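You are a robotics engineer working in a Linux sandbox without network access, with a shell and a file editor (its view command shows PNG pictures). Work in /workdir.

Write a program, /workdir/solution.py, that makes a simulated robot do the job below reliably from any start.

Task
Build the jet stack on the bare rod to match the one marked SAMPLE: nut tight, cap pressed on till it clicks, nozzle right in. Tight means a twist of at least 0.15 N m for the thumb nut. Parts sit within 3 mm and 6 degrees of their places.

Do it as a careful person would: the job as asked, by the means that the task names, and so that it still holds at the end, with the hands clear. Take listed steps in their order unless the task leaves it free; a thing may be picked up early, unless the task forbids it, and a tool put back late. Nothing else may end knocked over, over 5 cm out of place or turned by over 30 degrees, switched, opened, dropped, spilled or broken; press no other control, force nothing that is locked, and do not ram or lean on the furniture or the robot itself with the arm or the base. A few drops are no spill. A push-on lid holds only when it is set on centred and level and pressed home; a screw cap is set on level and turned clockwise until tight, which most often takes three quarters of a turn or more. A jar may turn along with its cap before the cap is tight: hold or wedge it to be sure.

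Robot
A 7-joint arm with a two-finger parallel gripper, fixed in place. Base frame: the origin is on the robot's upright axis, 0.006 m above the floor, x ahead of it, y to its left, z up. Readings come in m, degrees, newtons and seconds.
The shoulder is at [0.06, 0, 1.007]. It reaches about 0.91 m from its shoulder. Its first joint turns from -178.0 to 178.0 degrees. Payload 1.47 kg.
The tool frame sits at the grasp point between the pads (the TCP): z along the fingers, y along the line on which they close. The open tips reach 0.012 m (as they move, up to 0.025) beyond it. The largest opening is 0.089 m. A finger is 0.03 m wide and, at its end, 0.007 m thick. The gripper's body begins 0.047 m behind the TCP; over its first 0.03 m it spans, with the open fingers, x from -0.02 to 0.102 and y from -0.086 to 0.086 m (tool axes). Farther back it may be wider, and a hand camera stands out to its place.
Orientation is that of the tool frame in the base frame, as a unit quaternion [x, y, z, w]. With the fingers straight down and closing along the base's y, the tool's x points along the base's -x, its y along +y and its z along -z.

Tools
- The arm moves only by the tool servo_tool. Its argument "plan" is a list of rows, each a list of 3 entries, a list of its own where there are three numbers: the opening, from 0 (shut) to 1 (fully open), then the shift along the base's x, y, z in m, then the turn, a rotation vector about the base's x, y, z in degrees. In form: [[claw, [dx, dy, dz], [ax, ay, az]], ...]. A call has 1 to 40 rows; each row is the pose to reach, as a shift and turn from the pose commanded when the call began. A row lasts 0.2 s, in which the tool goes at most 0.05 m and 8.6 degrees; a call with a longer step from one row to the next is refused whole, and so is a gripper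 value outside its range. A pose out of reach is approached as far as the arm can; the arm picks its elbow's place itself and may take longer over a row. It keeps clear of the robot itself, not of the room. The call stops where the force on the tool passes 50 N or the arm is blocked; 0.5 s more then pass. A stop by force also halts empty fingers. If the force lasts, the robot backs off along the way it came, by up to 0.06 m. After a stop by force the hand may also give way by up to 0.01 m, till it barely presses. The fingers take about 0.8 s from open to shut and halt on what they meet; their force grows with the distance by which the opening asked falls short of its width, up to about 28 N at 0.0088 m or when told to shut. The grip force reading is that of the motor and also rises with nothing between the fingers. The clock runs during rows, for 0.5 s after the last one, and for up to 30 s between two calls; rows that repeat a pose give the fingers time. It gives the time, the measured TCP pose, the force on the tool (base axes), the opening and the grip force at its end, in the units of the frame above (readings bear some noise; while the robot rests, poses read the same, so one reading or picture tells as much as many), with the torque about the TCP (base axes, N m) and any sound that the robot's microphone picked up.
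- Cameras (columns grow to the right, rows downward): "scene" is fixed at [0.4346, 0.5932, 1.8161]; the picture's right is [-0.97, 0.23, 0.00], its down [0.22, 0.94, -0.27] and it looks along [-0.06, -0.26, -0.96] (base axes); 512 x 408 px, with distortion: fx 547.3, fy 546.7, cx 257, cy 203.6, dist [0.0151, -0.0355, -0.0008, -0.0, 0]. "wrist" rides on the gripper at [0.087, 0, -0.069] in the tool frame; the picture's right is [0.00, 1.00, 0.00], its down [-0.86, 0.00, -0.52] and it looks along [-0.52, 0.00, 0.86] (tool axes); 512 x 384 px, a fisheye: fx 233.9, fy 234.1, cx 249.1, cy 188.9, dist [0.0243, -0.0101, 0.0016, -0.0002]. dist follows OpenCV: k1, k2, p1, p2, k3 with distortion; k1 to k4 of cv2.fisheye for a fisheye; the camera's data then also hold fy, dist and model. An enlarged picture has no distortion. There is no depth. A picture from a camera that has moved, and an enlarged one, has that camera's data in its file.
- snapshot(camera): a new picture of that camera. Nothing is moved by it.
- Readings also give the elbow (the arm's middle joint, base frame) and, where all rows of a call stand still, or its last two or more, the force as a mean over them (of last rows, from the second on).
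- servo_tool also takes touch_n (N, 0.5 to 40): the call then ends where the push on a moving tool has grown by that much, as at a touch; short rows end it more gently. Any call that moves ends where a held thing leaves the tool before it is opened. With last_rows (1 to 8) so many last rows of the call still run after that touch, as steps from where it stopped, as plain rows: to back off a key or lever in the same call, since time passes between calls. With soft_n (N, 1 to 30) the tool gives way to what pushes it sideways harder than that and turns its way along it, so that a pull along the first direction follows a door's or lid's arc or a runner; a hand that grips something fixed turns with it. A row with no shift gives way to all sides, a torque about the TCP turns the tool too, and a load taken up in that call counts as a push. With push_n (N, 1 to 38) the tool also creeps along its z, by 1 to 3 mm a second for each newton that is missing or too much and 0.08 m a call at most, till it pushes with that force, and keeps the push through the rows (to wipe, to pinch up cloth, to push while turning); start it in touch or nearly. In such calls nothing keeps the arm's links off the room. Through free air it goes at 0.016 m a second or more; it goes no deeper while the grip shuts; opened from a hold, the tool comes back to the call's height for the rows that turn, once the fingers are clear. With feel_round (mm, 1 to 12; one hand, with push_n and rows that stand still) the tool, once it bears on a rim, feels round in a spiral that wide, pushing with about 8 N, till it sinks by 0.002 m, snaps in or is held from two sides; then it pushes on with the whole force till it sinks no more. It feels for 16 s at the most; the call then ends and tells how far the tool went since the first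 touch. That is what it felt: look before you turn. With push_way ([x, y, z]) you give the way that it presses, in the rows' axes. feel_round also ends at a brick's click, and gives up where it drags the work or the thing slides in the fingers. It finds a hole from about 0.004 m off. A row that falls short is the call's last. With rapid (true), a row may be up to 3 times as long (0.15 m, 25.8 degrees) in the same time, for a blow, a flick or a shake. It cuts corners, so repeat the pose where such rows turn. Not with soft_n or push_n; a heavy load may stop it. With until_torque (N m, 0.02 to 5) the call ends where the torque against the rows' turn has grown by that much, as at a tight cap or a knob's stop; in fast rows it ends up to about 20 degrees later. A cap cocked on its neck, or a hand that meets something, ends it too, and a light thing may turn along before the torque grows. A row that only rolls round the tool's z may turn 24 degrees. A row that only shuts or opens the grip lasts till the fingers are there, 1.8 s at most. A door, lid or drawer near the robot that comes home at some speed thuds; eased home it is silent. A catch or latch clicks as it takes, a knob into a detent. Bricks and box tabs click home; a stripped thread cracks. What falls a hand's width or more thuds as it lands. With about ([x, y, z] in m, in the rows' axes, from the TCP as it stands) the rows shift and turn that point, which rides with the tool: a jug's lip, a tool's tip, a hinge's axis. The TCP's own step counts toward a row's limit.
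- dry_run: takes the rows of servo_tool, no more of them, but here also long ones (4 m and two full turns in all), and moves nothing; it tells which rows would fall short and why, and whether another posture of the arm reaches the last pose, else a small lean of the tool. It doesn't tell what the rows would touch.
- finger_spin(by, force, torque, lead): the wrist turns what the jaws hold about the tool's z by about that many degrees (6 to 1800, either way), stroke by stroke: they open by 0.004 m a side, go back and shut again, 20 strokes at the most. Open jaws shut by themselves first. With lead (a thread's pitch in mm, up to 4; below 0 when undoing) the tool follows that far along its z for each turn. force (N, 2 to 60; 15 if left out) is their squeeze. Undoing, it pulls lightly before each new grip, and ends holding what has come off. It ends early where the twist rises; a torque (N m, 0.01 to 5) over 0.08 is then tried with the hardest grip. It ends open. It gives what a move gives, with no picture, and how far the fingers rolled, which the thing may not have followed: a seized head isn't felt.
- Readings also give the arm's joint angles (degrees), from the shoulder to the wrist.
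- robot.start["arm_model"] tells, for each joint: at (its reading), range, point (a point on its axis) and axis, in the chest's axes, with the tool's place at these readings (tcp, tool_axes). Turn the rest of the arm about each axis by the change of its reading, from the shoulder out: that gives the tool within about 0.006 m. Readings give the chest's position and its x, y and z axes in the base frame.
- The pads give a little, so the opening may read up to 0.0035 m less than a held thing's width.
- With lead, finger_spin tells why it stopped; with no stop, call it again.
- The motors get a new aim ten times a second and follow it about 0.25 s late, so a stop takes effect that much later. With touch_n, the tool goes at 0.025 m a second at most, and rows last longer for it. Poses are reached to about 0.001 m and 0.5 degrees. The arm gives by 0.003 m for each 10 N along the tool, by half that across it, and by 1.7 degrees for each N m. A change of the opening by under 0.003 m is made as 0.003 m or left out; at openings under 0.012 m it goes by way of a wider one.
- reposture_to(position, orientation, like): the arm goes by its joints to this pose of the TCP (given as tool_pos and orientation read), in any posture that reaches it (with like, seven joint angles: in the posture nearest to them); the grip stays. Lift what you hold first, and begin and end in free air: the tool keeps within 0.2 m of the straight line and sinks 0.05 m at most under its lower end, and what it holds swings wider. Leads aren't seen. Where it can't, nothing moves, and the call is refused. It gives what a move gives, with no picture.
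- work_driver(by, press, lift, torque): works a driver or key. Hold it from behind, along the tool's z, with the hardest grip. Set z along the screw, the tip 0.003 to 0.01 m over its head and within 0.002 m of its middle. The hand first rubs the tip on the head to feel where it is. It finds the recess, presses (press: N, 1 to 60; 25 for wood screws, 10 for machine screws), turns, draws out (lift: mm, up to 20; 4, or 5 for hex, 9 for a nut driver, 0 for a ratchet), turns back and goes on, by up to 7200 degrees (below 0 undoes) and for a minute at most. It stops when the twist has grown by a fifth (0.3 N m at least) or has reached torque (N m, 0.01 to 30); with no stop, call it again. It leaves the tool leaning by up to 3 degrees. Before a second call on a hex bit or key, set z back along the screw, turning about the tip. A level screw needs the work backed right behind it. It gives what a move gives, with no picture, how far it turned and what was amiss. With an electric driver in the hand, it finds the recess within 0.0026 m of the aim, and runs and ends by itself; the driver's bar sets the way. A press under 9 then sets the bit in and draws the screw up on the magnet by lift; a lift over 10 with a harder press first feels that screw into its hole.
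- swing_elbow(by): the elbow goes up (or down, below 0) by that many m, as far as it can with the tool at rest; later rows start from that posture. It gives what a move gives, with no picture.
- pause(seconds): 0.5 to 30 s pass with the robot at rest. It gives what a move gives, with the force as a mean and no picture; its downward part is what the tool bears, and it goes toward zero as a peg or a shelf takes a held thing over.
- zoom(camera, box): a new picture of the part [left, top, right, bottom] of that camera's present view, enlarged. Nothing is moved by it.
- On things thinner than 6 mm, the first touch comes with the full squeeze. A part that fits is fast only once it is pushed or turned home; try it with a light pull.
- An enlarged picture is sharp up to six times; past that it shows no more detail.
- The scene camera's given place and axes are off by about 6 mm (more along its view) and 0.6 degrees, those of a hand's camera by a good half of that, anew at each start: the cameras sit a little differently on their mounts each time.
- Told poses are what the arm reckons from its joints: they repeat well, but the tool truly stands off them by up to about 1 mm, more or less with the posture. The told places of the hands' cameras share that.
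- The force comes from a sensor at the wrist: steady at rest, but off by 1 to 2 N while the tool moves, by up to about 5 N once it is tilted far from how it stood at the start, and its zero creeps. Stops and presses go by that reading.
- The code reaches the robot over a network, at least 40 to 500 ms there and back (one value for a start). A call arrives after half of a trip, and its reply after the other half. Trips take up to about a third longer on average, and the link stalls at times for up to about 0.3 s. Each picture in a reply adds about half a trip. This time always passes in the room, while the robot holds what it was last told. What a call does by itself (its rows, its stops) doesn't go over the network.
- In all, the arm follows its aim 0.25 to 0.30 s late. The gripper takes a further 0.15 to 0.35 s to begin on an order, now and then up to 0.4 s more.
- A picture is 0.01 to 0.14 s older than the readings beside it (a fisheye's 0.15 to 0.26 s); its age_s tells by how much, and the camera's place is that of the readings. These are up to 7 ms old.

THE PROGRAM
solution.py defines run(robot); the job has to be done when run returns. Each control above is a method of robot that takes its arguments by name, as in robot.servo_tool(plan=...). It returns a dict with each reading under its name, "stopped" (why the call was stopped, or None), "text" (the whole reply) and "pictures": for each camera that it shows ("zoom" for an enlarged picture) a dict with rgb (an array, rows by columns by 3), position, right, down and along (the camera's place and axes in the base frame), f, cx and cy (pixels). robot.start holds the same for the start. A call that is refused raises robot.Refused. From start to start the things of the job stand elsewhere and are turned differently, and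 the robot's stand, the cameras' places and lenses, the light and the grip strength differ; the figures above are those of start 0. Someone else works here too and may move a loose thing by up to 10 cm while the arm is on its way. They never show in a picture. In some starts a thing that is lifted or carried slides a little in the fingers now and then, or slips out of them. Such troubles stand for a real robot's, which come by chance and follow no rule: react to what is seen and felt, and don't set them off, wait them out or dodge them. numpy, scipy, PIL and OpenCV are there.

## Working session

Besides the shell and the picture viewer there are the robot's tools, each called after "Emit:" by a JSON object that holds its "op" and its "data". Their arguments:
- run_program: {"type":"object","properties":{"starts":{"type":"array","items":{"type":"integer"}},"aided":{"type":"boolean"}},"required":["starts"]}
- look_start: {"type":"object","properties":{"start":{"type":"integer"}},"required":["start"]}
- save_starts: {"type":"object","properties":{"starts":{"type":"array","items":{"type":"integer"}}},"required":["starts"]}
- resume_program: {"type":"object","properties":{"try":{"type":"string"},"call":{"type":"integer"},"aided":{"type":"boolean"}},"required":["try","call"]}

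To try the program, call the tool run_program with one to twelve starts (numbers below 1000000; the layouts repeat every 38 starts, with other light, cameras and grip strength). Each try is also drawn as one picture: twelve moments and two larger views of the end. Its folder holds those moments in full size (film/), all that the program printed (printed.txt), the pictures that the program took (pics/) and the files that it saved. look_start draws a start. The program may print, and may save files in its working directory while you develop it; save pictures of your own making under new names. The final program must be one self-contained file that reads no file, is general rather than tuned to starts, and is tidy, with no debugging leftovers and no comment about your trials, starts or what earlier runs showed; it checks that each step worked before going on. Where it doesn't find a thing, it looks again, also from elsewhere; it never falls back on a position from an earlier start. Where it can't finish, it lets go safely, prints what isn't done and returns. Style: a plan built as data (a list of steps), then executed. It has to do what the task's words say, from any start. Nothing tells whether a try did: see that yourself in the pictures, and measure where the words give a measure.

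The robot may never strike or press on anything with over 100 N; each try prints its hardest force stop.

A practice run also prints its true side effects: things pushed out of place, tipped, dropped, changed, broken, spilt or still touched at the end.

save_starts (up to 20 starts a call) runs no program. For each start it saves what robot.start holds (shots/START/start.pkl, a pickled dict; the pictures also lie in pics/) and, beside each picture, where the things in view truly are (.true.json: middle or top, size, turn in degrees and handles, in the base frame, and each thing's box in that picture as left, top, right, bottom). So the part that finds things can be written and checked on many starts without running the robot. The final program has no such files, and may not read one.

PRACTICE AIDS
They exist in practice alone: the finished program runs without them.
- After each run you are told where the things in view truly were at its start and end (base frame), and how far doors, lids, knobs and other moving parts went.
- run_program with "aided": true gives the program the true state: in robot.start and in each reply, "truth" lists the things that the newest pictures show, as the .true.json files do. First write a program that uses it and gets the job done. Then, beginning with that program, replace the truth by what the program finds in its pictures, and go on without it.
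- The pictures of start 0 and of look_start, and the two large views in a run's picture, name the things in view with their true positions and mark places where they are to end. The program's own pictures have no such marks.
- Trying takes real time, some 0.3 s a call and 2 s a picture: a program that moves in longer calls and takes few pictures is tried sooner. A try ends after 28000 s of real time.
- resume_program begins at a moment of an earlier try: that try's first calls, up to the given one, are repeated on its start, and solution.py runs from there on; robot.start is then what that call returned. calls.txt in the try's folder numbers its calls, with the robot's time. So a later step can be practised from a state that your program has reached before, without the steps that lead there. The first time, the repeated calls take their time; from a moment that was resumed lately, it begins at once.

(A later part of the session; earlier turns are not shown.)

```bash
cd /workdir && cat src/70_job.py src/90_run.py; cat dev/build.py dev/wrap.py dev/geo.py dev/p1.py dev/lg dev/ed.py
```

```text
# ---------------------------------------------------------------- handling the parts

class Handler(Scout):
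    """Picks parts up and puts them down."""

    def __init__(self, robot):
        super().__init__(robot)
        self.held = None

    def begin(self, ways, opening, aim):
        """Goes to where the first of ways begins that the arm can get to."""
        load = self.held.pose(hull(self.held.part)) if self.held else np.empty((0, 3))
        for way in ways[:12]:
            self.arm.opening = opening + (way.hold.width if way.hold else 0)
            if self.arm.travel(self.room, way, load):
                note("begin", aim, way.cost, way.gap, angle(way.poses[1].axis, -Z))
                return way
        raise Unreachable(f"the hand cannot {aim}")

    @contextmanager
    def way_back(self):
        """On any trouble, the hand first returns to where it is now."""
        arm, start = self.arm, self.arm.pose
        try:
            yield
        except Trouble:
            while True:
                self.notice_loss()
                with suppress(Slipped):
                    arm.glide(start, 0.04)
                    break
            raise

    def notice_loss(self):
        """Opens the fingers again if they have lost their part."""
        self.arm.rest()
        if self.held and (self.arm.width < self.held.width - 6 * MM and self.arm.reading["finger_force"] < 5):
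            self.let_go()

    def let_go(self):
        self.hint = flat(self.arm.pose(self.held.pose.p)) + Z * self.room.level
        self.arm.set_opening(max(self.held.width, self.arm.width) + PLAY)
        self.held = None

    def pick(self, part):
        arm, room = self.arm, self.room
        way = self.begin(plan_grasps(arm, room, part), PLAY, f"get at the {part.name}")
        was = room.loose.pop(part)
        view = self.look(middle(part, was), part.size + 0.018, without=(STAND,))
        match, pose = fit_resting(view, part, [was], 0.015)
        note("pick", part.name, match, (pose.p - was.p) * 1e3, "lean", angle(was.axis, Z))
        if match < 0.42 or apart(pose.p, was.p) > 5 * MM:
            raise Trouble(f"the {part.name} is not where it was")
        pose.p[2], over = was.p[2], arm.pose.p[2]
        with self.way_back():
            if arm.feed(pose @ was.inv @ way.poses[1], Z, slow=4 * MM):
                raise Trouble("the hand met something")
            arm.set_opening(way.hold.width - SQUEEZE)
            self.held = way.hold
            self.handled.add(part)
            arm.glide(arm.pose + Z * (over - arm.pose.p[2]), 0.06)
        self.check_hold()

    def check_hold(self):
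        """Finds out how the part sits in the fingers now."""
        arm, part = self.arm, self.held.part
        self.notice_loss()
        if not self.held:
            raise Slipped(f"the {part.name} is not in the fingers")
        view = self.eyes.close(middle(part, arm.pose @ self.held.pose), part.size + 0.012)
        match, pose = fit_held(view, part, view.tool @ self.held.pose)
        pose = view.tool.inv @ pose
        note("held", part.name, match, "shift", (pose.p - self.held.pose.p) * 1e3, "turn", rotvec(pose.R @ self.held.pose.R.T), "w", arm.width * 1e3)
        if match < 0.38:
            raise Trouble(f"the {part.name} does not sit well in the fingers")
        self.held = Hold(part, pose, self.held.width)

    def put_down(self):
        arm, part = self.arm, self.held.part
        way = self.begin(plan_landings(arm, self.room, self.held), arm.opening, f"put the {part.name} down")
        with self.way_back():
            arm.feed(way.poses[1] + Z * -2 * MM, Z, slow=8 * MM)
            self.let_go()
        arm.glide(way.poses[0], 0.06)

    def nudge(self, part):
        arm = self.arm
        _, start, end, away = self.begin(plan_nudges(arm, self.room, part), 0, f"get at the {part.name}").poses
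        self.hint = flat(self.room.loose.pop(part).p + end.p - start.p) + Z * self.room.level
        self.handled.add(part)
        with self.way_back():
            if arm.feed(start, Z, slow=4 * MM):
                raise Trouble("the hand met something")
            arm.glide(end, 0.015, touch_n=5)
        arm.glide(arm.pose + (away.p - end.p), 0.04)

    def fetch(self, part):
        """Gets a part into the fingers in a way that suits its seat, shifting or righting it first if need be."""
        for _ in range(7):
            self.locate(part)
            try:
                self.pick(part)
            except Unreachable:
                self.nudge(part)
                continue
            if suits(self.room, self.held, leeway=2.5 * MM):
                return
            self.put_down()
        raise Trouble(f"no good hold was had on the {part.name}")

    def recover(self):
        """After a trouble: frees the hand and forgets where the loose parts were, as they may have moved."""
        self.notice_loss()
        if self.held:
            self.put_down()
        self.mapped = False


class Fitter(Handler):
    """Builds the stack."""
    TIGHT = 0.22        # N m, with a margin over the 0.15 that is asked
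    SEARCH = [0 * X] + [turn(Z, a) @ X * r * MM for r, angles in ((1, (0, 180, 60, 240, 120, 300)), (1.9, range(0, 360, 45)))
                        for a in angles]

    def sight_stand(self):
        """Where the stand is as seen from here, so that the errors of the camera's place cancel."""
        room, held = self.room, self.held
        view = self.look(room.stand(Z * 0.05), 0.06, without=(STAND,))
        if held:
            carried = (view.tool @ held.pose).inv
            view.screens.append(lambda points: held.part.shape.hides(carried(view.pose.p), carried(points)))
        match, stand = refine(view, assembly(room.built), room.stand, loosely(1 * MM, 0.3, 0, 0.5 * MM))
        note("stand", match, (stand.p - room.stand.p) * 1e3)
        return stand if match > 0.35 and np.linalg.norm(stand.p - room.stand.p) < 3 * MM else room.stand

    def bring_to_stand(self):
        """Carries the held part over the rod, or in front of the port."""
        arm, room, part = self.arm, self.room, self.held.part
        seats = [room.stand @ seat for seat in seat_poses(self.held)]
        out = room.stand.R[:, 0] * 0.027 if part is NOZZLE else Z * (ROD_TOP + 0.016 - part.seat)
        ways = [Way(0, [seat + out + Z * 0.04 * (part is NOZZLE), seat + out, seat, seat + seat.axis * -0.06])
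                for seat in seats]
        way = self.begin(roomy(arm, room, ways, hand_points(self.held.width + PLAY), (STAND,)), arm.opening,
                         "get to the stand")
        if part is NOZZLE:
            arm.glide(way.poses[1], 0.025, touch_n=3)

    def short_of(self, seat):
        return (seat.inv @ self.arm.pose @ self.held.pose).p[2]

    def offer(self, seat, aim):
        """Feeds the held part toward its seat, off its middle by aim, until it bears on something.
        Tells how far it is then from where it can get without force."""
        arm, part = self.arm, self.held.part
        past_rod_tip = [ROD_TOP - 0.013 - part.seat] * (part.kind == "skirt")
        for stop in (*past_rod_tip, min(part.proud - 3 * MM, -2 * MM)):
            carried = arm.pose @ self.held.pose
            tool = Pose(seat(aim + Z * stop), swing(carried.axis, seat.axis) @ carried.R) @ self.held.pose.inv
            slow = 0.036 if part in (RING, NUT) else 0.018
            if self.short_of(seat) > stop + MM and arm.feed(tool, seat.axis, slow, touch=7):
                break
        if self.short_of(seat) > part.proud + 2.5 * MM:
            self.check_hold()
        note("offer", part.name, aim * 1e3, (seat.inv @ arm.read_pose() @ self.held.pose).p * 1e3)
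        return self.short_of(seat) - part.proud

    def work_home(self, seat):
        """Feeds the held part to its seat, feeling for the way on wherever it catches."""
        aim = 0 * X
        left = self.offer(seat, aim)
        while left > 2.5 * MM:
            for shift in self.SEARCH:
                self.arm.glide(self.arm.pose + seat.axis * 2.5 * MM, 0.02)
                now = self.offer(seat, aim + shift)
                if now < max(left - 3 * MM, 2.5 * MM):
                    aim, left = aim + shift, now
                    break
            else:
                raise Trouble(f"the {self.held.part.name} catches on its way")

    def check_seat(self, part, proud, within):
        """Makes sure by eye that a part sits straight, and no farther out than it should."""
        seat = self.room.stand @ seat_of(part)
        view = self.look(middle(part, seat), part.size + 0.02, without=(STAND,))
        match, pose = fit_seated(view, part, seat, (0, 6 * MM))
        note("seated", part.name, match, seat.inv(pose.p) * 1e3, angle(pose.axis, seat.axis))
        if match < 0.4 or not is_seated(pose, seat, proud + within):
            pose = self.find_on_stand(part)
            if not pose or not is_seated(pose, seat, proud + within):
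                raise Trouble(f"the {part.name} is not on its seat")

    def put_on(self, part):
        arm, room = self.arm, self.room
        self.locate(part)
        if is_seated(room.loose[part], room.stand @ seat_of(part), part.proud + 2 * MM):
            del room.loose[part]
        else:
            self.fetch(part)
            self.bring_to_stand()
            arm.heard.clear()
            with self.way_back():
                seat = self.sight_stand() @ seat_of(part)
                self.check_hold()
                if not suits(room, self.held, leeway=3.5 * MM):
                    raise Trouble(f"the {part.name} has shifted in the fingers")
                self.work_home(seat)
                self.let_go()
            arm.glide(arm.pose + arm.pose.axis * -0.06, 0.06)
            self.check_seat(part, part.proud, 2 * MM)
        room.built.append(part)

    def hover(self, height, opening, aim):
        """Brings the upright hand over the rod. Gives the pose that has the fingertips at height."""
        reach = Z * (height + finger_reach(opening))
        tools = [Pose(self.room.stand(reach), hand_axes(yaw, 0)) for yaw in range(0, 360, 15)]
        ways = [Way(0, [tool + Z * 0.04, tool]) for tool in tools]
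        way = self.begin(roomy(self.arm, self.room, ways, hand_points(opening), (STAND,)), opening, aim)
        return Pose(self.sight_stand()(reach), way.poses[1].R)

    def tighten_nut(self):
        arm = self.arm
        nut = self.find_on_stand(NUT)
        if not nut:
            raise Trouble("the thumb nut is not seen on the rod")
        tool = self.hover(nut.p[2] - self.room.level + 5 * MM, 2 * NUT.radius + PLAY, "get at the thumb nut")
        with self.way_back():
            if arm.feed(tool, Z, slow=0.01):
                raise Trouble("the hand met something")
            for _ in range(5):
                stopped = arm.work("finger_spin", by=1800, force=15, torque=self.TIGHT, lead=1.0)
                arm.opening = arm.width
                if stopped:
                    break
        arm.glide(arm.pose + Z * 0.06, 0.06)
        self.check_seat(NUT, 0, 1.5 * MM)
        if "torque asked for" not in (stopped or ""):
            raise Trouble(f"the thumb nut did not take the full twist ({stopped})")

    def press(self, tool, out, is_home):
        """Presses with the shut fingers against the direction out, harder and harder till is_home()."""
        arm = self.arm
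        if not arm.feed(tool + out * -6 * MM, out, slow=0.018):
            raise Trouble("there is nothing to press")
        for force in (8, 16, 24, 32, 38, 38):
            stopped = arm.work("servo_tool", plan=arm.rows([arm.pose] * 6), push_n=force, push_way=(-out).tolist())
            note("press", force, (arm.pose.p - tool.p) @ out * 1e3)
            if stopped or is_home():
                break
        home, unsprung = is_home(), arm.pose + out * (0.015 + force * 0.8 * MM)
        arm.work("servo_tool", plan=arm.rows(arm.line(unsprung, 0.02)))
        return home

    def press_cap(self):
        tool = self.hover(CAP.seat + CAP.height, 0, "get over the cold cap")
        with self.way_back():
            if not self.press(tool, Z, lambda: self.arm.heard):
                raise Trouble("the cold cap has not clicked")
        self.arm.glide(tool + Z * 0.045, 0.06)
        self.check_seat(CAP, 0, 2 * MM)

    def press_nozzle(self):
        arm, room = self.arm, self.room
        out = room.stand.R[:, 0]
        tail = (room.stand @ seat_of(NOZZLE))(Z * NOZZLE.height)
        tool = Pose(tail + out * PAD + Z * (finger_reach(0) - 11 * MM), hand_axes(heading(-out), 0))
        ways = [Way(0, [tool + (out * 0.02 + Z * 0.04), tool + out * 0.02, tool])]
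        way = self.begin(roomy(arm, room, ways, hand_points(0), (STAND,)), 0, "get behind the ejector nozzle")
        with self.way_back():
            if arm.glide(way.poses[1], 0.025, touch_n=3):
                raise Trouble("the hand met something")
            if not self.press(tool, out, lambda: (arm.pose.p - tool.p) @ out < 1.2 * MM):
                raise Trouble("the ejector nozzle does not go right in")
        arm.glide(way.poses[0], 0.06)
        self.check_seat(NOZZLE, 0, 2 * MM)

    def stand_clear(self):
        self.look_at(self.room.stand(Z * 0.09), heading(self.room.back) + 45, 15, 45, 0.33)


# ---------------------------------------------------------------- the plan

@dataclass
class Step:
    aim: str
    action: callable
    arguments: tuple = ()
    attempts: int = 3


def placing(part):
    return Step(f"put the {part.name} in its place", Fitter.put_on, (part,), attempts=7)


PLAN = [
    Step("find the bare stand and the sample", Fitter.find_stands),
    Step("measure the stand", Fitter.measure_stands),
    *map(placing, STACK),
    placing(NUT),
    Step("tighten the thumb nut", Fitter.tighten_nut),
    placing(CAP),
    Step("press the cold cap on till it clicks", Fitter.press_cap),
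    placing(NOZZLE),
    Step("push the ejector nozzle right in", Fitter.press_nozzle),
    Step("take the hand clear", Fitter.stand_clear),
]


def carry_out(fitter, step):
    """Tells whether the step worked within its attempts."""
    for _ in range(step.attempts):
        try:
            note(mark(fitter, step))
            step.action(fitter, *step.arguments)
            return True
        except Trouble as trouble:
            print(f"Could not {step.aim}: {trouble}")
        for _ in range(3):
            with suppress(Trouble):
                fitter.recover()
                break
    return False


def run(robot):
    fitter = Fitter(robot)
    for number, step in enumerate(PLAN):
        if not carry_out(fitter, step):
            print("Not done: " + "; ".join(step.aim for step in PLAN[number:]))
            if fitter.room:
                with suppress(Trouble):
                    fitter.stand_clear()
            return
    print("The stack is built: nut tight, cap clicked on, nozzle right in.")
"""build.py [extra.py | final]"""
import sys,glob,re,ast
src=''.join(open(f).read() for f in sorted(glob.glob('/workdir/src/*.py')))
if sys.argv[1:]==['final']:
    drop=set()
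    for n in ast.walk(ast.parse(src)):
        if isinstance(n,ast.Expr) and isinstance(n.value,ast.Call) and getattr(n.value.func,'id','')=='note': drop|=set(range(n.lineno,n.end_lineno+1))
    src=''.join(l for i,l in enumerate(src.splitlines(True),1) if i not in drop)
    src=re.sub(r'\n{4,}','\n\n\n',src)
else:
    src+='\n_RESUME = None\n'
    for f in sys.argv[1:]:
        if ':' in f:
            import pickle,base64
            d,tag,*c=f.split(':'); st=pickle.load(open(f'/workdir/runs/{d}/state.pkl','rb'))[tag]; st.update(step=int(c[0])) if c else 0; st['start']['pictures']['wrist'].pop('rgb',None); print('resume',d,'call',st['call'])
            src+=f'import pickle, base64\n_RESUME = pickle.loads(base64.b64decode({base64.b64encode(pickle.dumps(st))!r}))\n'
        else: src+='\n\n'+open(f).read()
    src+=open('/workdir/dev/wrap.py').read()
compile(src,'solution.py','exec'); open('/workdir/solution.py','w').write(src); print(len(src.splitlines()),'lines')


# ---- development wrapper
import pickle as _pickle, time as _time, traceback as _tb
np.set_printoptions(precision=2, suppress=True, linewidth=200)
_LOG = []
_STATE = {}
def note(*a):
    if not a or (len(a) == 1 and isinstance(a[0], str) and not a[0]): return
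    _LOG.append(' '.join(str(round(float(x), 4) if isinstance(x, (float, np.floating)) else x) for x in a))
_print = print
def print(*a):
    note('PRINT', *a); _print(*a)
class _Tap:
    def __init__(s, r):
        s._r = r; s.start = r.start; s.Refused = r.Refused; s.rec = [('start', {}, s._strip(r.start))]; s.truth = r.start.get('truth')
    def _strip(s, d):
        d = dict(d); d['pictures'] = {k: {a: b for a, b in v.items() if a != 'rgb'} for k, v in (d.get('pictures') or {}).items()}; return d
    def __getattr__(s, name):
        f = getattr(s._r, name)
        def g(**k):
            try: r = f(**k)
            except s.Refused as e:
                s.rec.append((name, k, str(e))); note(f'#{len(s.rec)-1}', name, 'REFUSED', e); raise
            s.rec.append((name, k, s._strip(r)))
            o = {a: b for a, b in k.items() if a not in ('plan', 'camera', 'like', 'position', 'orientation')}
            if 'plan' in k: o['rows'] = len(k['plan']); o['d'] = (np.array(k['plan'][-1][1]) * 1e3).round(1).tolist()
            if name in ('zoom', 'snapshot', 'dry_run'): note(f'  #{len(s.rec)-1}', name, o)
            else: note(f'  #{len(s.rec)-1}', name, o, 't', r['t'], 'p', (np.array(r['tool_pos']) * 1e3).round(1), 'F', np.array(r['wrist_force']), 'M', np.array(r['moment']), 'w', round(r['width'] * 1e3, 1), r['finger_force'], 'J', np.round(r['joint angles']).astype(int), {a: b for a, b in r.items() if a not in _KNOWN and not a.startswith('stopped') and a != 'mean force'} or '', ('STOP ' + r['stopped'].split('; the commanded')[0].replace('the force on the tool changed by as much as was asked','TOUCH')[:200]) if r['stopped'] else '')
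            return r
        return g
_KNOWN = ('stopped', 'text', 't', 'tool_pos', 'orientation', 'wrist_force', 'moment', 'width', 'finger_force', 'joint angles', 'elbow', 'chest position', 'chest axes', 'pictures', 'arm_model', 'truth', "joints allow a turn about the tool's z of")
def mark(f, tag):
    r = f.room; P = lambda p: p and (p.p, p.R)
    if not r: return ''
    call = len(f.arm.robot.rec) - 1 + (_RESUME['call'] if _RESUME else 0); step = None
    if not isinstance(tag, str): step = PLAN.index(tag) + _OFFSET[0]; note('STEP', tag.aim); tag = str(call)
    _STATE[tag] = dict(call=call, step=step, stand=P(r.stand), sample=P(r.sample), front=r.front, wall=r.wall, loose={p.name: P(v) for p, v in r.loose.items()}, built=[p.name for p in r.built],
        corr=P(f.eyes.correction), mount=P(f.eyes.mount), held=f.held and (f.held.part.name, P(f.held.pose), f.held.width), opening=f.arm.opening, pose=P(f.arm.pose), start=f.arm.robot.rec[0][2] if not _RESUME else _RESUME['start'],
        mapped=f.mapped, handled=[p.name for p in f.handled], hint=f.hint, heard=list(f.arm.heard))
    note('MARK', tag, call); return ''
_OFFSET = [0]
def restore(robot):
    d = _RESUME; N = {p.name: p for p in PARTS}; P = lambda p: p and Pose(*p)
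    robot.start = dict(d['start'], **{k: v for k, v in robot.start.items() if k not in ('pictures', 'arm_model')}); robot.start['pictures']['wrist']['rgb'] = np.zeros((384, 512, 3))
    f = _Fitter(robot); del robot.start['pictures']['wrist']['rgb']; f.room = r = Room(f.arm.chain, P(d['stand']), P(d['sample']), d['front'], d['wall'])
    f.arm.call('pause', seconds=0.5)
    r.loose = {N[k]: P(v) for k, v in d['loose'].items()}; r.built = [N[k] for k in d['built']]
    f.eyes.correction, f.eyes.mount, f.eyes.count = P(d['corr']), P(d['mount']), 30
    f.held, f.arm.opening, f.arm.pose = d['held'] and Hold(N[d['held'][0]], P(d['held'][1]), d['held'][2]), d['opening'], P(d['pose'])
    f.mapped, f.handled, f.hint, f.arm.heard = d.get('mapped', True), {N[k] for k in d.get('handled', ())}, d.get('hint'), d.get('heard', [])
    note("calib", r.stand.p * 1e3, heading(r.stand.R[:, 0]), f.eyes.correction.p * 1e3, rotvec(f.eyes.correction.R), 0); note("room ", r.front, r.wall)
    return f
_Fitter = Fitter
if _RESUME and _RESUME.get('step') is not None:
    Fitter = restore; _OFFSET[0] = _RESUME['step']; del PLAN[:_RESUME['step']]
_run = run
def run(robot):
    tap = _Tap(robot); t0 = _time.process_time()
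    try: _run(tap)
    except Exception: print(_tb.format_exc()[-500:])
    finally:
        note('cpu', _time.process_time() - t0)
        open('log.txt', 'w').write('\n'.join(_LOG) + '\n'); _pickle.dump(tap.rec, open('rec.pkl', 'wb')); _pickle.dump(_STATE, open('state.pkl', 'wb'))
import pickle,glob,sys
for f in sorted(glob.glob('/workdir/src/*.py')): exec(compile(open(f).read(),f,'exec'))
def note(*a): a and print(*[round(float(x),3) if isinstance(x,(float,np.floating)) else x for x in a])
np.set_printoptions(precision=2,suppress=True,linewidth=170)
CORR=Pose().nudged(np.array([-1.24,.55,5.44,.12,1.31,-.33])*1e-3)
try: CORR=Pose().nudged(np.load('/workdir/dev/corr0.npy'))
except Exception: pass
def V(r,n): return View(pickle.load(open(glob.glob(f'/workdir/runs/{r:03d}_*/{n}.pkl')[0],'rb')),CORR)
def draw(v,shape,pose,gap=None,k=1):
    P,_=shape.edges(pose.inv(v.pose.p),gap or 9*v.pixel_size(pose.p)); im=cv2.resize(v.rgb[:,:,::-1].astype(np.uint8),None,fx=k,fy=k,interpolation=cv2.INTER_CUBIC)
    for u in (v.project(pose(P))+.5)*k-.5: cv2.circle(im,tuple(np.round(np.clip(u,-99,9999)*16).astype(int)),10,(0,255,0),-1,cv2.LINE_AA,4)
    return im[::-1,::-1].copy()
def sheet(ims,cols,name='a',S=None):
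    if S: ims=[cv2.resize(i,(S,int(S*ims[0].shape[0]/ims[0].shape[1])),interpolation=cv2.INTER_AREA) for i in ims]
    ims=ims+[ims[0]*0]*(-len(ims)%cols); cv2.imwrite(f'/workdir/view/{name}.png',np.vstack([np.hstack(ims[i:i+cols]) for i in range(0,len(ims),cols)]))
def geofit(views,build,x0,free=None,blurs=(8,6,4,3,2,1.5,1,1,.8),handeye=False,jit=0.08):
    """build(x)->(shape,pose); x in mm. Each view may shift a little."""
    x=np.array(x0,float); free=list(range(len(x))) if free is None else free; nv=len(views); sh=np.zeros((nv,3)); he=np.r_[CORR.p,np.radians(rotvec(CORR.R))]*1e3
    def cam(i,sh,he): return (views[i].told@Pose().nudged(he*1e-3))+sh*1e-3
    for b in blurs:
        s,p=build(x); alt=[]
        for j in free:
            y=x.copy(); y[j]+=1e-4; alt.append(build(y))
        Js=[];rs=[];sup=[]
        for i,v in enumerate(views):
            v.pose=cam(i,sh[i],he)
            try: t=Trace(v,s,p,int(3*b))
            except Trouble: continue
            gap=max(5*v.pixel_size(p.p),.6*MM); eye=p.inv(v.pose.p)
            allp=lambda s:np.vstack([bd.edges(eye,gap)[0] for bd in s.bodies])
            A=allp(s); D={tuple(a):k for k,a in enumerate(A)}; idx=[D[tuple(a)] for a in t.points]
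            J=np.zeros((len(idx),len(free)+3*nv+6))
            for k,(s2,p2) in enumerate(alt):
                A2=allp(s2); A2=A2 if len(A2)==len(A) else A
                J[:,k]=((v.project(p2(A2[idx]))-t.pixels)*t.normals).sum(1)/1e-4
            for k in range(3): J[:,len(free)+3*i+k]=t.across(p,cam(i,sh[i]+np.eye(3)[k]*1e-3,he))/1e-3
            if handeye:
                for k in range(6): J[:,-6+k]=t.across(p,cam(i,sh[i],he+np.eye(6)[k]*1e-3))/1e-3
            r,w=t.nearest(np.zeros(len(idx)),b); sup.append(w.sum()/t.length.sum()); w=np.sqrt(w)/b/3
            Js.append(J*w[:,None]); rs.append(r*w)
        pr=np.r_[[0.01 if j<3 else (b>2.5)*20+.5 for j in free],np.ones(3*nv)/jit,np.ones(6)*.1]
        d=np.linalg.lstsq(np.vstack(Js+[np.diag(pr)]),np.r_[np.concatenate(rs),np.zeros(len(free)),-sh.ravel()/jit,np.zeros(6)],rcond=None)[0]
        x[free]+=d[:len(free)]; sh+=d[len(free):-6].reshape(-1,3); he+=d[-6:]
    for i,v in enumerate(views): v.pose=cam(i,sh[i],he)
    return x,sh,he,np.array(sup)
import re,os
from PIL import Image
class Rec:
    """A recorded run."""
    def __init__(s,d):
        s.d=glob.glob(f'/workdir/runs/{d}')[0]; s.rec=pickle.load(open(s.d+'/rec.pkl','rb')); s.log=open(s.d+'/log.txt').read().splitlines()
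        nums=lambda l:np.array([float(x) for x in re.findall(r'-?\d+\.?\d*(?:e-?\d+)?',l)])
        c=[nums(l) for l in s.log if l.startswith('calib')]
        s.num=dict(zip([i for i,r in enumerate(s.rec) if isinstance(r[2],dict) and r[2]['pictures']],sorted({int(f.split('_')[0]) for f in os.listdir(s.d+'/pics')})))
        s.corr=Pose(); s.start=s.reply(0); s.chain=Chain(s.start)
        s.mount=Pose((.0866,.00014,-.0696),Rotation.from_rotvec([-24.39,-24.38,87.6],degrees=True).as_matrix())
        if c:
            c=c[-1]; s.stand=Pose(c[:3]*MM,turn(Z,c[3])); s.corr=Pose().nudged(np.r_[c[4:7]*MM,np.radians(c[7:10])])
            r=[nums(l) for l in s.log if l.startswith('room ')][-1]
            s.room=Room(s.chain,s.stand,s.stand@Pose((-.15,.125,0)),r[-2],r[-1])
        s.truth={t['name']:t for t in s.rec[0][2].get('truth',[])}
    def reply(s,i):
        r=dict(s.rec[i][2]); r['pictures']={k:dict(v,rgb=np.array(Image.open(f'{s.d}/pics/{s.num[i]:03d}_{k}.png').convert('RGB'))) for k,v in r['pictures'].items()}; return r
    def view(s,i):
        p=s.reply(i)['pictures']; v=View(p.get('zoom') or p.get('wrist'),s.corr); v.tool=v.told@s.mount.inv
        v.width=w=[r[2]['width'] for r in s.rec[:i+1] if isinstance(r[2],dict) and 'width' in r[2]][-1]
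        v.screens.append(lambda P:behind_hand(v.tool,w,v.pose.p,P)); return v
    def tagged(s,tag):
        out=[];last=None
        for l in s.log:
            m=re.match(r'  #(\d+) (zoom|snapshot)',l)
            if m: last=int(m[1])
            elif l.startswith(tag): out.append((last,l[len(tag):].strip()))
        return out
def bgr(v): return v.rgb[::-1,::-1,::-1].astype(np.uint8).copy()
def label(im,t): cv2.putText(im,str(t),(4,22),0,0.7,(0,255,255),2); return im
def layout(s):
    """(arm, room) of a saved start, from the truth."""
    import types
    L=pickle.load(open('/workdir/dev/lay2.pkl','rb'))[s]; d=pickle.load(open(f'/workdir/shots/{s}/start.pkl','rb'))
    arm=Arm(types.SimpleNamespace(start=d)); st=Pose(L['p'],turn(Z,L['yaw'])); room=Room(arm.chain,st,st@Pose((-.15,.125,0)),-.216,.177)
    for p in PARTS:
        t=L['T'].get(p.name)
        if t: room.add(p,resting(p,np.r_[t['centre'][:2],st.p[2]],turn(Z,t['yaw'])@turn(Y,90) if p is NOZZLE else np.eye(3)))
    return arm,room
exec(open('/workdir/dev/geo.py').read())
import time
for s in (range(int(sys.argv[1]),38,2) if len(sys.argv)==2 else map(int,sys.argv[1:])):
    arm,room=layout(s); o=[]; t0=time.time()
    for p in PARTS:
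        if p in room.loose:
            w=plan_grasps(arm,room,p)
            if w:
                c=' '
                if not suits(room,w[0].hold):
                    q=room.loose.pop(p); c='L' if plan_landings(arm,room,w[0].hold) else '!'; room.loose[p]=q
                o.append('%3.0f/%2.0f%s'%(np.degrees(np.arcsin(-w[0].poses[1].R[2,0])),w[0].gap*1e3,c))
            else:
                n=plan_nudges(arm,room,p); o.append('NUD/%2.0f '%(n[0].gap*1e3) if n else '  NONE ')
            del room.loose[p]
        else: o.append('   ?   ')
        room.built.append(p)
    print('%2d'%s,*o,'t%.0f'%(time.time()-t0),flush=True)
#!/bin/bash
# lg RUN [from-regex] : short log
cat /workdir/runs/$1/log.txt | sed -n "/${2:-.}/,\$p" | grep -v -e track -e ' pause ' -e ' zoom ' -e ' snapshot ' | sed -e "s/servo_tool//" -e "s/'//g" -e 's/ J \[[^]]*\]//' -e 's/ M \[[^]]*\]//' -e 's/  */ /g' | cut -c1-${W:-220}
def sub(f,a,b,n=1):
    f='/workdir/'+f; s=open(f).read(); assert s.count(a)>=1,(f,a); open(f,'w').write(s.replace(a,b) if n==0 else s.replace(a,b,n))
```

```bash
cd /workdir && for d in runs/022_*; do echo "== $d  calls $(grep -c '^  #' $d/log.txt) $(grep cpu $d/log.txt)"; grep -n -e PRINT -e 'left the tool' $d/log.txt | sed -e 's/ J \[[^]]*\]//' -e 's/ M \[[^]]*\]//' -e 's/  */ /g' | cut -c1-260; done
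```

```text
== runs/022_start1  calls 392 cpu 80.2383
8:PRINT Looking again: the camera does not see enough
202:PRINT Could not put the splash ring in its place: the splash ring is not on its seat
428:PRINT Could not put the narrow skirt in its place: the narrow skirt is not where it was
744:PRINT The stack is built: nut tight, cap clicked on, nozzle right in.
== runs/022_start13  calls 432 cpu 62.9269
766:PRINT The stack is built: nut tight, cap clicked on, nozzle right in.
== runs/022_start2  calls 415 cpu 83.3186
126: #54 reposture_to {} t 95.1 p [327.2 500.9 928.2] F [ 4.5 0.8 -9.9] w 36.7 0.0 {'heard': 'thud'} STOP the held thing left the tool
127:PRINT Could not put the widest chimney in its place: the held thing left the tool; the commanded pose is now the measured one
133:PRINT Could not put the widest chimney in its place: the arm fell short
440:PRINT Could not put the narrow skirt in its place: the narrow skirt is not where it was
642:PRINT Could not tighten the thumb nut: the thumb nut did not take the full twist (it turns too hard, or the strokes slip, at about 0.19 N m)
799:PRINT The stack is built: nut tight, cap clicked on, nozzle right in.
== runs/022_start3  calls 426 cpu 95.095
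127: #56 servo_tool {'rows': 13, 'd': [198.1, -188.4, 152.1]} t 106.4 p [350.7 410.7 968.7] F [-1. 0.6 -1. ] w 38.9 0.1 {'heard': 'thud'} STOP stopped in row 7: the held thing left the tool
128:PRINT Could not put the widest chimney in its place: stopped in row 7: the held thing left the tool; the commanded pose is now the measured one
293:PRINT Could not put the splash ring in its place: the splash ring is not on its seat
667:PRINT Could not tighten the thumb nut: the thumb nut did not take the full twist (it turns too hard, or the strokes slip, at about 0.19 N m)
818:PRINT The stack is built: nut tight, cap clicked on, nozzle right in.
== runs/022_start4  calls 374 cpu 53.764
672:PRINT The stack is built: nut tight, cap clicked on, nozzle right in.
== runs/022_start5  calls 339 cpu 49.2286
621:PRINT The stack is built: nut tight, cap clicked on, nozzle right in.
== runs/022_start6  calls 375 cpu 84.4777
188:PRINT Could not put the splash ring in its place: the splash ring is not on its seat
699:PRINT The stack is built: nut tight, cap clicked on, nozzle right in.
== runs/022_start7  calls 427 cpu 87.8439
209:PRINT Could not put the widest skirt in its place: the widest skirt is not in the fingers
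321:PRINT Could not put the wide chimney in its place: the wide chimney is not where it was
645:PRINT Could not tighten the thumb nut: the thumb nut did not take the full twist (it turns too hard, or the strokes slip, at about 0.20 N m)
815:PRINT The stack is built: nut tight, cap clicked on, nozzle right in.
== runs/022_start8  calls 426 cpu 88.5508
277: #144 servo_tool {'rows': 8, 'd': [116.9, 98.5, 151.1]} t 267.5 p [458.4 234.7 990.5] F [ 0.2 -1.4 -0.3] w 39.9 0.0 {'heard': 'thud'} STOP stopped in row 6: the held thing left the tool
278:PRINT Could not put the wide skirt in its place: stopped in row 6: the held thing left the tool; the commanded pose is now the measured one
387: #202 servo_tool {'rows': 25, 'd': [21.0, -4.2, 0.6]} t 382.9 p [189.3 513.1 847.6] F [ 0.1 -1.1 -1.3] w 39.6 0.1 {'heard': 'thud'} STOP stopped in row 24: the held thing left the tool
388:PRINT Could not put the wide skirt in its place: stopped in row 24: the held thing left the tool; the commanded pose is now the measured one
792:PRINT The stack is built: nut tight, cap clicked on, nozzle right in.
== runs/022_start9  calls 399 cpu 51.6447
714:PRINT The stack is built: nut tight, cap clicked on, nozzle right in.
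```

```bash
cd /workdir && for d in runs/022_*; do echo "== $d"; grep -e '^offer' $d/log.txt | awk '{print $2,$3}' | uniq -c | awk '$1>1' | tr '\n' ';'; echo; grep -e '^press' $d/log.txt | tr '\n' ';'; echo; done
```

```text
== runs/022_start1

press 8 1.7672;press 16 1.5672;press 24 0.3672;press 8 -0.0255;
== runs/022_start13
      2 narrowest skirt;      6 thumb nut;      6 cold cap;
press 8 1.3579;press 16 1.2579;press 24 1.1579;press 32 -0.2421;press 8 -0.1984;
== runs/022_start2

press 8 0.5327;press 16 0.3327;press 24 -0.4673;press 8 -0.4112;
== runs/022_start3
      2 narrowest skirt;
press 8 0.3172;press 16 0.2172;press 24 0.1172;press 32 -0.8828;press 8 0.7469;
== runs/022_start4
      2 narrowest skirt;      4 thumb nut;
press 8 1.7734;press 16 1.5734;press 24 0.4734;press 8 -0.6949;
== runs/022_start5
      2 cold cap;
press 8 1.3361;press 16 1.2361;press 24 1.1361;press 32 0.0361;press 8 -0.514;
== runs/022_start6
      3 narrowest skirt;
press 8 1.3735;press 16 1.1735;press 24 1.0735;press 32 0.2735;press 8 -0.2883;
== runs/022_start7
      3 widest skirt;      2 cold cap;
press 8 0.144;press 16 -0.056;press 24 -0.656;press 8 0.9577;
== runs/022_start8
      2 thumb nut;
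press 8 -0.0256;press 16 -1.0256;press 8 -0.1846;
== runs/022_start9
      8 narrow skirt;      2 narrowest skirt;
press 8 1.4759;press 16 1.3759;press 24 1.2759;press 32 1.0759;press 8 0.261;
```

```bash
cd /workdir && W=200 dev/lg 022_start7 'STEP put the widest skirt' | head -90
```

```text
STEP put the widest skirt in its place
MARK 95 95
 #96 {rows: 24, d: [80.4, -68.9, -13.4]} t 170.6 p [280.2 326.1 880.1] F [-0.2 0.3 0.5] w 66.6 0.0 
 #97 {rows: 21, d: [205.7, 87.7, -70.7]} t 175.6 p [485.8 414.3 809.7] F [-0.1 0.1 0.6] w 66.6 0.0 
begin get at the widest skirt 3.1187 0.0125 39.0
pick widest skirt 0.7976 [ 0.83 -0.98 0.5 ] lean 0.0
 #100 {rows: 1, d: [0.6, -1.7, 0.0]} t 177.7 p [486.6 411.9 809.7] F [0.1 0.2 0.5] w 66.6 0.1 
 #101 {touch_n: 3.0, rows: 13, d: [0.0, 0.0, -48.2]} t 180.9 p [486.7 412.2 761.7] F [-0.2 0.1 0.8] w 66.6 0.0 
 #102 {rows: 1, d: [0.0, 0.0, 0.0]} t 182.2 p [486.8 412.1 761.8] F [ 0. -0.2 0.9] w 58.8 22.9 
 #103 {rows: 5, d: [0.0, 0.0, 48.2]} t 183.8 p [486.4 411.7 809.5] F [-0.2 -0.1 0.4] w 58.5 0.0 
 #105 {rows: 1, d: [0.0, 0.0, 0.0]} t 186.3 p [486.4 411.7 809.6] F [-0.2 0. 0.4] w 66.6 0.0 
PRINT Could not put the widest skirt in its place: the widest skirt is not in the fingers
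STEP put the widest skirt in its place
MARK 106 106
 #107 reposture_to {} t 189.0 p [ 454.1 360.6 1025.1] F [-0.2 0.2 1. ] w 66.6 0.1 
 #108 {rows: 11, d: [21.2, 23.2, 10.7]} t 191.8 p [ 475.4 384.7 1034.9] F [-0.2 0.3 0.5] w 66.6 0.0 
 ? widest skirt 0 0.8072
 ? narrowest skirt 0 0.3965
scan [186.13 102.77 0. ] widest skirt 0.8072 0.0
 ? narrow skirt 0 0.8151
scan [103.62 56.72 -0. ] narrow skirt 0.8151 0.0
 ? ejector nozzle 90 0.7676
scan [170.78 -33.46 -0. ] ejector nozzle 0.7676 90.0
 ? cold cap 0 0.7814
scan [326.2 24.1 0. ] cold cap 0.7814 0.0
 ? thumb nut 0 0.8306
scan [328.12 -33.46 0. ] thumb nut 0.8306 0.0
 #116 {rows: 7, d: [-214.1, -18.6, 0.8]} t 206.6 p [ 261.4 365.3 1035.6] F [0.1 0.3 0.4] w 66.6 0.0 
 ? narrow chimney 0 0.7563
scan [-113.67 -32.1 -0. ] narrow chimney 0.7563 0.0
 ? narrowest chimney 0 0.7538
scan [-100.24 52.33 -0. ] narrowest chimney 0.7538 0.0
 ? wide chimney 0 0.7661
scan [ 32.17 -176.03 -0. ] wide chimney 0.7661 0.0
 ? wide skirt 0 0.7738
scan [-134.78 -133.81 -0. ] wide skirt 0.7738 0.0
 ? narrowest skirt 0 0.7594
scan [-177. 10.12 -0. ] narrowest skirt 0.7594 0.0
 #124 {rows: 13, d: [218.4, 37.8, -226.1]} t 223.0 p [479.9 402.7 810. ] F [0. 0. 0.4] w 66.6 0.0 
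begin get at the widest skirt 3.0209 0.0125 39.0
pick widest skirt 0.7947 [ 0.56 -0.88 0.63] lean 0.0
 #127 {rows: 1, d: [0.4, -0.5, 0.0]} t 225.1 p [479.8 402.8 810.3] F [0. 0.2 0.6] w 66.6 0.1 
 #128 {touch_n: 3.0, rows: 13, d: [0.0, 0.0, -48.8]} t 228.3 p [480. 402.6 760.8] F [ 0.1 -0.1 0.8] w 66.6 0.0 
 #129 {rows: 1, d: [0.0, 0.0, 0.0]} t 229.8 p [480.2 402.6 761.1] F [0.6 0. 1.2] w 58.8 23.9 
 #130 {rows: 5, d: [0.0, 0.0, 48.8]} t 231.4 p [479.4 402.8 809.8] F [-0.2 0. 0. ] w 58.8 23.5 
held widest skirt 0.6589 shift [-0.41 0.41 -0.82] turn [-0.19 -0.09 0.16] w 58.8
 #133 {rows: 12, d: [-212.0, 10.6, 150.2]} t 235.8 p [267.4 413.2 959.8] F [0.1 0. 0.2] w 58.8 24.5 
begin get to the stand 0.0446 0.04 38.909
stand 0.6484 [ 0.82 -0.18 0.25]
held widest skirt 0.8399 shift [-0.08 0. 0.01] turn [ 0.01 -0.14 -0. ] w 58.8
 #137 {rows: 1, d: [0.4, 0.2, -0.0]} t 238.3 p [267.9 413.9 960.2] F [ 0.3 0.1 -0.2] w 58.8 23.9 
 #138 {touch_n: 7, rows: 19, d: [0.0, -0.0, -28.7]} t 243.0 p [268.4 413.5 933.9] F [ 0.2 -0.3 0. ] w 58.8 24.1 STOP stopped in row 19: TOUCH
held widest skirt 0.8196 shift [ 0.02 0.01 -0.03] turn [ 0.01 0.04 -0.01] w 58.8
offer widest skirt [0. 0. 0.] [ 0.2 0.22 120.22]
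 #141 {rows: 1, d: [-0.0, 0.0, 2.5]} t 245.1 p [268.5 413.4 936.7] F [ 0. 0.1 -0.2] w 58.8 23.6 
 #142 {rows: 1, d: [-0.2, 0.1, -0.0]} t 245.9 p [268.4 413.3 936.5] F [0. 0. 0.] w 58.8 23.6 
 #143 {touch_n: 7, rows: 6, d: [0.0, -0.0, -5.4]} t 247.8 p [268.3 413.4 931.5] F [ 0.6 -1.2 0.1] w 58.8 23.7 
 #144 {rows: 1, d: [-0.0, 0.0, 0.0]} t 248.6 p [268.1 413.4 931.6] F [ 0.6 -1.9 -0.4] w 58.8 24.0 
 #145 {touch_n: 7, rows: 37, d: [0.0, -0.0, -120.4]} t 250.6 p [268.3 413.3 908.9] F [ 0.2 -0.4 0.2] w 58.8 23.7 STOP stopped in row 7: TOUCH
held widest skirt 0.8041 shift [-0.08 -0.01 -0.07] turn [ 0.03 -0.71 -0.02] w 58.8
offer widest skirt [0. 0. 0.] [ 0.37 0.11 94.92]
 #148 {rows: 1, d: [-0.0, 0.0, 2.5]} t 252.7 p [267.9 413.5 911.3] F [0.4 0.2 0.2] w 58.8 23.6 
 #149 {rows: 1, d: [-0.3, 0.2, -0.0]} t 253.5 p [268. 413.6 911.5] F [0.4 0.2 0.2] w 58.8 24.4 
 #150 {touch_n: 7, rows: 33, d: [0.0, -0.0, -100.5]} t 261.0 p [268.3 413.4 813.8] F [ 0.2 -0.2 1.3] w 58.8 23.9 STOP stopped in row 33: TOUCH
offer widest skirt [0. 0. 0.] [ 0.14 -0.13 -0.18]
 #151 {rows: 1, d: [0.0, 0.0, 0.0]} t 262.2 p [267.7 413.8 814.1] F [-0.1 0.1 0.7] w 67.3 0.1 
 #152 {rows: 5, d: [27.3, -25.0, 47.2]} t 263.9 p [295.2 388.7 861.3] F [0.1 0. 0.5] w 67.3 0.0 
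seated widest skirt 0.7425 [0.79 0.35 0.57] 0.2918
STEP put the wide chimney in its place
MARK 154 154
 #155 {rows: 14, d: [-88.4, -132.1, -44.3]} t 269.3 p [206.6 256.6 816.5] F [0. 0.1 0.5] w 46.2 0.1 
begin get at the wide chimney 0.7828 0.0356 29.0
pick wide chimney 0.1385 [-35.45 0.95 0.07] lean 0.0
PRINT Could not put the wide chimney in its place: the wide chimney is not where it was
STEP put the wide chimney in its place
MARK 157 157
 #158 {rows: 27, d: [28.2, 140.2, 218.4]} t 276.6 p [ 235.7 397. 1034.9] F [0.1 0.3 0.2] w 46.2 0.0 
 #159 {rows: 3, d: [0.2, 3.2, 0.9]} t 277.9 p [ 235.4 400. 1036.1] F [-0.1 0. 0.6] w 46.2 0.1 
 ? narrow skirt 0 0.7547
 ? narrowest chimney 0 0.4015
scan [98.12 54.4 0. ] narrow skirt 0.7547 0.0
 ? narrowest chimney 0 0.7802
scan [-97.62 54.4 0. ] narrowest chimney 0.7802 0.0
 ? narrow chimney 0 0.722
 ? narrowest skirt 0 0.3518
scan [-111.05 -33.87 -0. ] narrow chimney 0.722 0.0
 ? ejector nozzle 90 0.8298
scan [165.29 -35.79 0. ] ejector nozzle 0.8298 90.0
 ? wide chimney 0 0.7724
scan [ 101.96 -137.5 0. ] wide chimney 0.7724 0.0
```

```bash
cd /workdir && W=200 dev/lg 022_start8 'STEP put the wide skirt' | grep -v '?' | head -95
```

```text
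STEP put the wide skirt in its place
MARK 134 134
 #135 {rows: 14, d: [-134.9, -75.1, -78.8]} t 254.9 p [367.6 166. 823. ] F [ 0.3 -1.4 -0.6] w 56.7 0.0 
begin get at the wide skirt 2.2565 0.0263 33.0
pick wide skirt 0.8127 [0.45 0.34 0.43] lean 0.0
 #138 {rows: 1, d: [0.4, 0.3, 0.0]} t 257.4 p [368.9 166.3 823.3] F [ 0.2 -1.3 -0.6] w 56.7 0.0 
 #139 {touch_n: 3.0, rows: 13, d: [0.0, 0.0, -48.2]} t 260.8 p [368.3 166.2 774.9] F [ 0. -1.6 -0.5] w 56.7 0.0 
 #140 {rows: 1, d: [0.0, 0.0, 0.0]} t 262.3 p [368.8 166.2 775.1] F [ 0.5 -1.3 0.2] w 48.9 18.4 
 #141 {rows: 5, d: [0.0, 0.0, 48.2]} t 264.1 p [368.6 165.7 823.4] F [-0.2 -1.6 -0.9] w 48.9 18.5 
held wide skirt 0.7546 shift [-0.78 -0.06 0.01] turn [ 0.05 -0.11 -0.03] w 48.9
 #144 {rows: 8, d: [116.9, 98.5, 151.1]} t 267.5 p [458.4 234.7 990.5] F [ 0.2 -1.4 -0.3] w 39.9 0.0 {heard: thud} STOP stopped in row 6: the held thing left the tool
PRINT Could not put the wide skirt in its place: stopped in row 6: the held thing left the tool; the commanded pose is now the measured one
 #146 {rows: 1, d: [0.0, 0.0, 0.0]} t 270.1 p [458.7 235. 990.5] F [-0.5 -1.7 -0.9] w 56.7 0.0 
STEP put the wide skirt in its place
MARK 146 146
 #147 {rows: 7, d: [21.5, -35.4, -23.3]} t 272.2 p [480.2 199.4 967.6] F [ 0.2 -1.4 -0.6] w 56.7 0.1 
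on stand wide skirt 0.1985 [ 4.5 4.29 -8.05] 1.087
 #150 {rows: 22, d: [-36.5, 32.3, -3.2]} t 279.2 p [443.2 231.8 964.3] F [-0.1 -0.9 -0.5] w 56.7 0.1 
 #151 {rows: 18, d: [-27.3, 27.4, 3.0]} t 283.6 p [415.9 258.9 967.3] F [ 0.4 -0.7 -0.4] w 56.7 0.1 
on stand wide skirt 0.2234 [ 4.71 -3.53 -6.66] 1.5454
 #154 {rows: 4, d: [7.2, -22.5, 80.5]} t 286.9 p [ 423.7 236.5 1047.7] F [ 0.3 -0.7 -0.5] w 56.7 0.1 
scan [ 47.44 -99.99 0. ] wide skirt 0.6338 180.0
scan [ 97.37 -88.47 0. ] narrow chimney 0.7148 0.0
scan [106.97 40.17 0. ] narrow skirt 0.7445 0.0
scan [-181.05 -17.43 0. ] narrowest skirt 0.7699 0.0
scan [178.01 38.25 0. ] ejector nozzle 0.8213 90.0
scan [ 178.01 -169.12 0. ] narrowest chimney 0.6643 0.0
 #163 {rows: 4, d: [12.6, 15.1, 0.2]} t 302.8 p [ 435.9 251.8 1047.4] F [ 0.2 -0.8 0. ] w 56.7 0.0 
 #166 {rows: 21, d: [128.1, -80.8, 15.1]} t 309.6 p [ 564.1 171. 1062.8] F [ 0.3 -0.7 -0.3] w 56.7 0.0 
 #167 {rows: 21, d: [97.2, -141.3, -13.7]} t 314.5 p [ 660.8 29.5 1048.9] F [ 0.7 -0.7 0.1] w 56.7 0.1 
 #168 {rows: 2, d: [3.3, -8.4, -1.1]} t 315.6 p [ 664.9 21.2 1048.3] F [ 0.2 -0.8 -0.6] w 56.7 0.0 
scan [338.32 -83.39 0. ] thumb nut 0.8085 0.0
scan [390.17 68.32 0. ] cold cap 0.7974 0.0
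 #173 reposture_to {} t 324.9 p [453.8 159.3 823.1] F [ 0.4 -1.5 -0.8] w 56.7 0.0 
 #174 {rows: 2, d: [0.3, -0.3, 0.3]} t 326.1 p [454. 158.8 823.3] F [ 0.1 -1.7 -1. ] w 56.7 0.0 
begin get at the wide skirt 18.8767 0.0097 39.0
pick wide skirt 0.6118 [ 0.17 -0.11 0.59] lean 180.0
 #177 {rows: 1, d: [0.4, -0.4, 0.0]} t 328.6 p [454.4 157.9 823.6] F [ 0.2 -1.7 -0.9] w 56.7 0.1 
 #178 {touch_n: 3.0, rows: 13, d: [0.0, 0.0, -48.2]} t 331.9 p [454.9 158.6 775.2] F [ 0.3 -1.8 -0.6] w 56.7 0.0 
 #179 {rows: 1, d: [0.0, 0.0, 0.0]} t 333.3 p [455.1 158.6 775.3] F [ 0.2 -1.9 -0.6] w 48.9 20.3 
 #180 {rows: 5, d: [0.0, 0.0, 48.2]} t 335.0 p [454.4 158. 824.3] F [ 0.4 -1.7 -1.6] w 48.9 19.9 
held wide skirt 0.7624 shift [-0.91 0. -0.14] turn [ 0.15 -0.25 -0.12] w 48.9
 #183 {rows: 29, d: [-316.0, 329.3, 3.1]} t 343.7 p [138.4 487.6 827.1] F [ 1.4 -0.2 -1.6] w 48.9 20.2 
begin put the wide skirt down 2.196 0.04 51.2487
 #184 {rows: 1, d: [0.0, 0.0, 0.0]} t 344.6 p [138.5 487.7 827. ] F [ 1.5 -0.2 -1.6] w 48.9 19.8 
 #185 {touch_n: 3.0, rows: 16, d: [0.0, 0.0, -50.0]} t 348.3 p [138.9 487.7 781.5] F [ 1.6 -0.5 -0.9] w 48.9 20.4 STOP stopped in row 15: TOUCH
 #186 {rows: 1, d: [0.0, 0.0, 0.0]} t 349.6 p [138.9 487.7 781.5] F [ 1.5 -0.3 -1.3] w 57.6 0.0 
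 #187 {rows: 4, d: [0.0, 0.0, 45.4]} t 351.1 p [138.2 487.4 826.5] F [ 1.5 -0.1 -1.1] w 57.6 0.1 
 #188 reposture_to {} t 357.6 p [ 121.8 467.8 1047.4] F [ 0.9 -0.7 -0.5] w 57.6 0.1 
 #189 {rows: 2, d: [-0.2, 0.1, 0.3]} t 358.7 p [ 121.5 468.3 1047.9] F [ 0.6 -0.8 -0.3] w 57.6 0.0 
scan [-397.41 -35.46 0. ] wide skirt 0.627 180.0
 #193 {rows: 9, d: [44.5, 45.1, -224.0]} t 365.7 p [165.5 512.9 823.7] F [ 1. -0.4 -0.6] w 57.6 0.0 
begin get at the wide skirt 18.0134 0.04 23.0
pick wide skirt 0.5984 [ 0.22 -0.43 0.53] lean 180.0
 #196 {rows: 1, d: [0.4, 0.4, 0.0]} t 368.2 p [166.8 513.1 823.9] F [ 0.7 -0.4 -0.7] w 57.6 0.1 
 #197 {touch_n: 3.0, rows: 13, d: [0.0, 0.0, -48.2]} t 371.6 p [166.4 513.3 775.1] F [ 1.2 -0.5 -0.8] w 57.6 0.1 
 #198 {rows: 1, d: [0.0, 0.0, 0.0]} t 372.9 p [166.4 513.7 775.4] F [ 1.4 -0.2 -0.3] w 48.9 18.6 
 #199 {rows: 5, d: [0.0, 0.0, 48.2]} t 374.7 p [166.2 512.9 824.1] F [ 0.9 -0.5 -1. ] w 48.9 18.6 
held wide skirt 0.5697 shift [ 0.15 0. -0.78] turn [ 0.53 0.24 -0.23] w 48.9
 #202 {rows: 25, d: [21.0, -4.2, 0.6]} t 382.9 p [189.3 513.1 847.6] F [ 0.1 -1.1 -1.3] w 39.6 0.1 {heard: thud} STOP stopped in row 24: the held thing left the tool
PRINT Could not put the wide skirt in its place: stopped in row 24: the held thing left the tool; the commanded pose is now the measured one
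 #204 {rows: 1, d: [0.0, 0.0, 0.0]} t 385.5 p [189.4 513. 847.5] F [ 0.2 -1.3 -1.4] w 56.7 0.0 
STEP put the wide skirt in its place
MARK 204 204
 #205 {rows: 17, d: [-29.9, -19.2, 200.1]} t 389.7 p [ 159.2 493. 1048.2] F [ 0.5 -1. -0.4] w 56.7 0.0 
scan [-460.8 -26.02 0. ] wide skirt 0.7469 0.0
scan [-186.2 -16.42 0. ] narrowest skirt 0.7216 0.0
 #210 {rows: 11, d: [276.7, -241.6, -0.2]} t 398.9 p [ 435.6 251.9 1047.6] F [ 0.3 -1.1 -0.5] w 56.7 0.1 
scan [ 98.25 -89.6 0. ] narrow chimney 0.7201 0.0
scan [107.85 40.98 0. ] narrow skirt 0.741 0.0
scan [178.9 39.06 0. ] ejector nozzle 0.8183 90.0
scan [ 178.9 -170.25 0. ] narrowest chimney 0.6595 0.0
 #217 {rows: 21, d: [130.2, -85.4, 11.1]} t 415.1 p [ 566.7 166.2 1058.6] F [ 0.4 -1.2 -0.4] w 56.7 0.1 
 #218 {rows: 21, d: [95.5, -137.9, -10.1]} t 420.1 p [ 661.7 29. 1048.3] F [ 0.2 -1.1 0. ] w 56.7 0.0 
 #219 {rows: 2, d: [3.3, -7.6, -1.0]} t 421.2 p [ 665.2 21.3 1047. ] F [ 0.1 -1. -0.2] w 56.7 0.0 
scan [338.32 -83.4 0. ] thumb nut 0.7918 0.0
scan [390.16 66.36 0. ] cold cap 0.7993 0.0
 #224 reposture_to {} t 431.0 p [ 442.9 222.9 1036.8] F [ 0.5 -1. -0.6] w 56.7 0.0 
 #225 {rows: 17, d: [-305.2, 347.3, -213.6]} t 435.1 p [137.6 570.3 823. ] F [-0.2 -1.2 -0.4] w 56.7 0.2 
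begin get at the wide skirt 2.3109 0.0263 33.0
pick wide skirt 0.825 [0.33 0.31 0.3 ] lean 0.0
 #228 {rows: 1, d: [-0.0, -0.1, 0.0]} t 438.4 p [136.5 571.2 822.9] F [-0.1 -1.1 -0.2] w 56.7 0.0 
 #229 {touch_n: 3.0, rows: 13, d: [0.0, 0.0, -47.7]} t 441.8 p [137.2 570.7 775.4] F [-0.1 -1.1 -0.3] w 56.7 0.0 
 #230 {rows: 1, d: [0.0, 0.0, 0.0]} t 443.1 p [137.4 570.8 775.5] F [ 0.1 -1.4 0. ] w 48.9 18.7 
 #231 {rows: 4, d: [0.0, 0.0, 47.7]} t 444.6 p [137.7 570.1 822.4] F [-0.4 -1.5 -1.2] w 48.9 18.1 
held wide skirt 0.7892 shift [ 0.27 -0.03 -0.33] turn [ 0.15 0.12 -0.1 ] w 48.9
 #234 {rows: 18, d: [347.9, -305.0, 152.3]} t 450.7 p [485.4 265.6 975. ] F [ 0.2 -1.7 -0.8] w 48.9 18.4 
begin get to the stand 0.0556 0.04 33.12
stand 0.6329 [ 0.12 0.2 -0.54]
held wide skirt 0.7512 shift [-0.06 -0.01 0.01] turn [ 0.01 -0.16 -0.01] w 48.9
 #238 {rows: 1, d: [0.7, 0.1, 0.0]} t 454.0 p [485.9 265.9 974.7] F [-0.1 -1.7 -0.7] w 48.9 19.1 
 #239 {touch_n: 7, rows: 19, d: [0.0, 0.0, -29.9]} t 458.5 p [485.7 266.2 945. ] F [ 0.2 -1.8 -1. ] w 48.9 19.1 
 #240 {rows: 1, d: [0.0, 0.0, 0.0]} t 459.5 p [485.8 266.1 945.3] F [ 0.2 -1.8 -1. ] w 48.9 18.8 
 #241 {touch_n: 7, rows: 30, d: [0.0, 0.0, -87.4]} t 466.4 p [485.7 266.3 861.5] F [ 0. -2.1 -0.2] w 48.9 18.9 STOP stopped in row 30: TOUCH
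offer wide skirt [0. 0. 0.] [-0.23 0.54 0.98]
```

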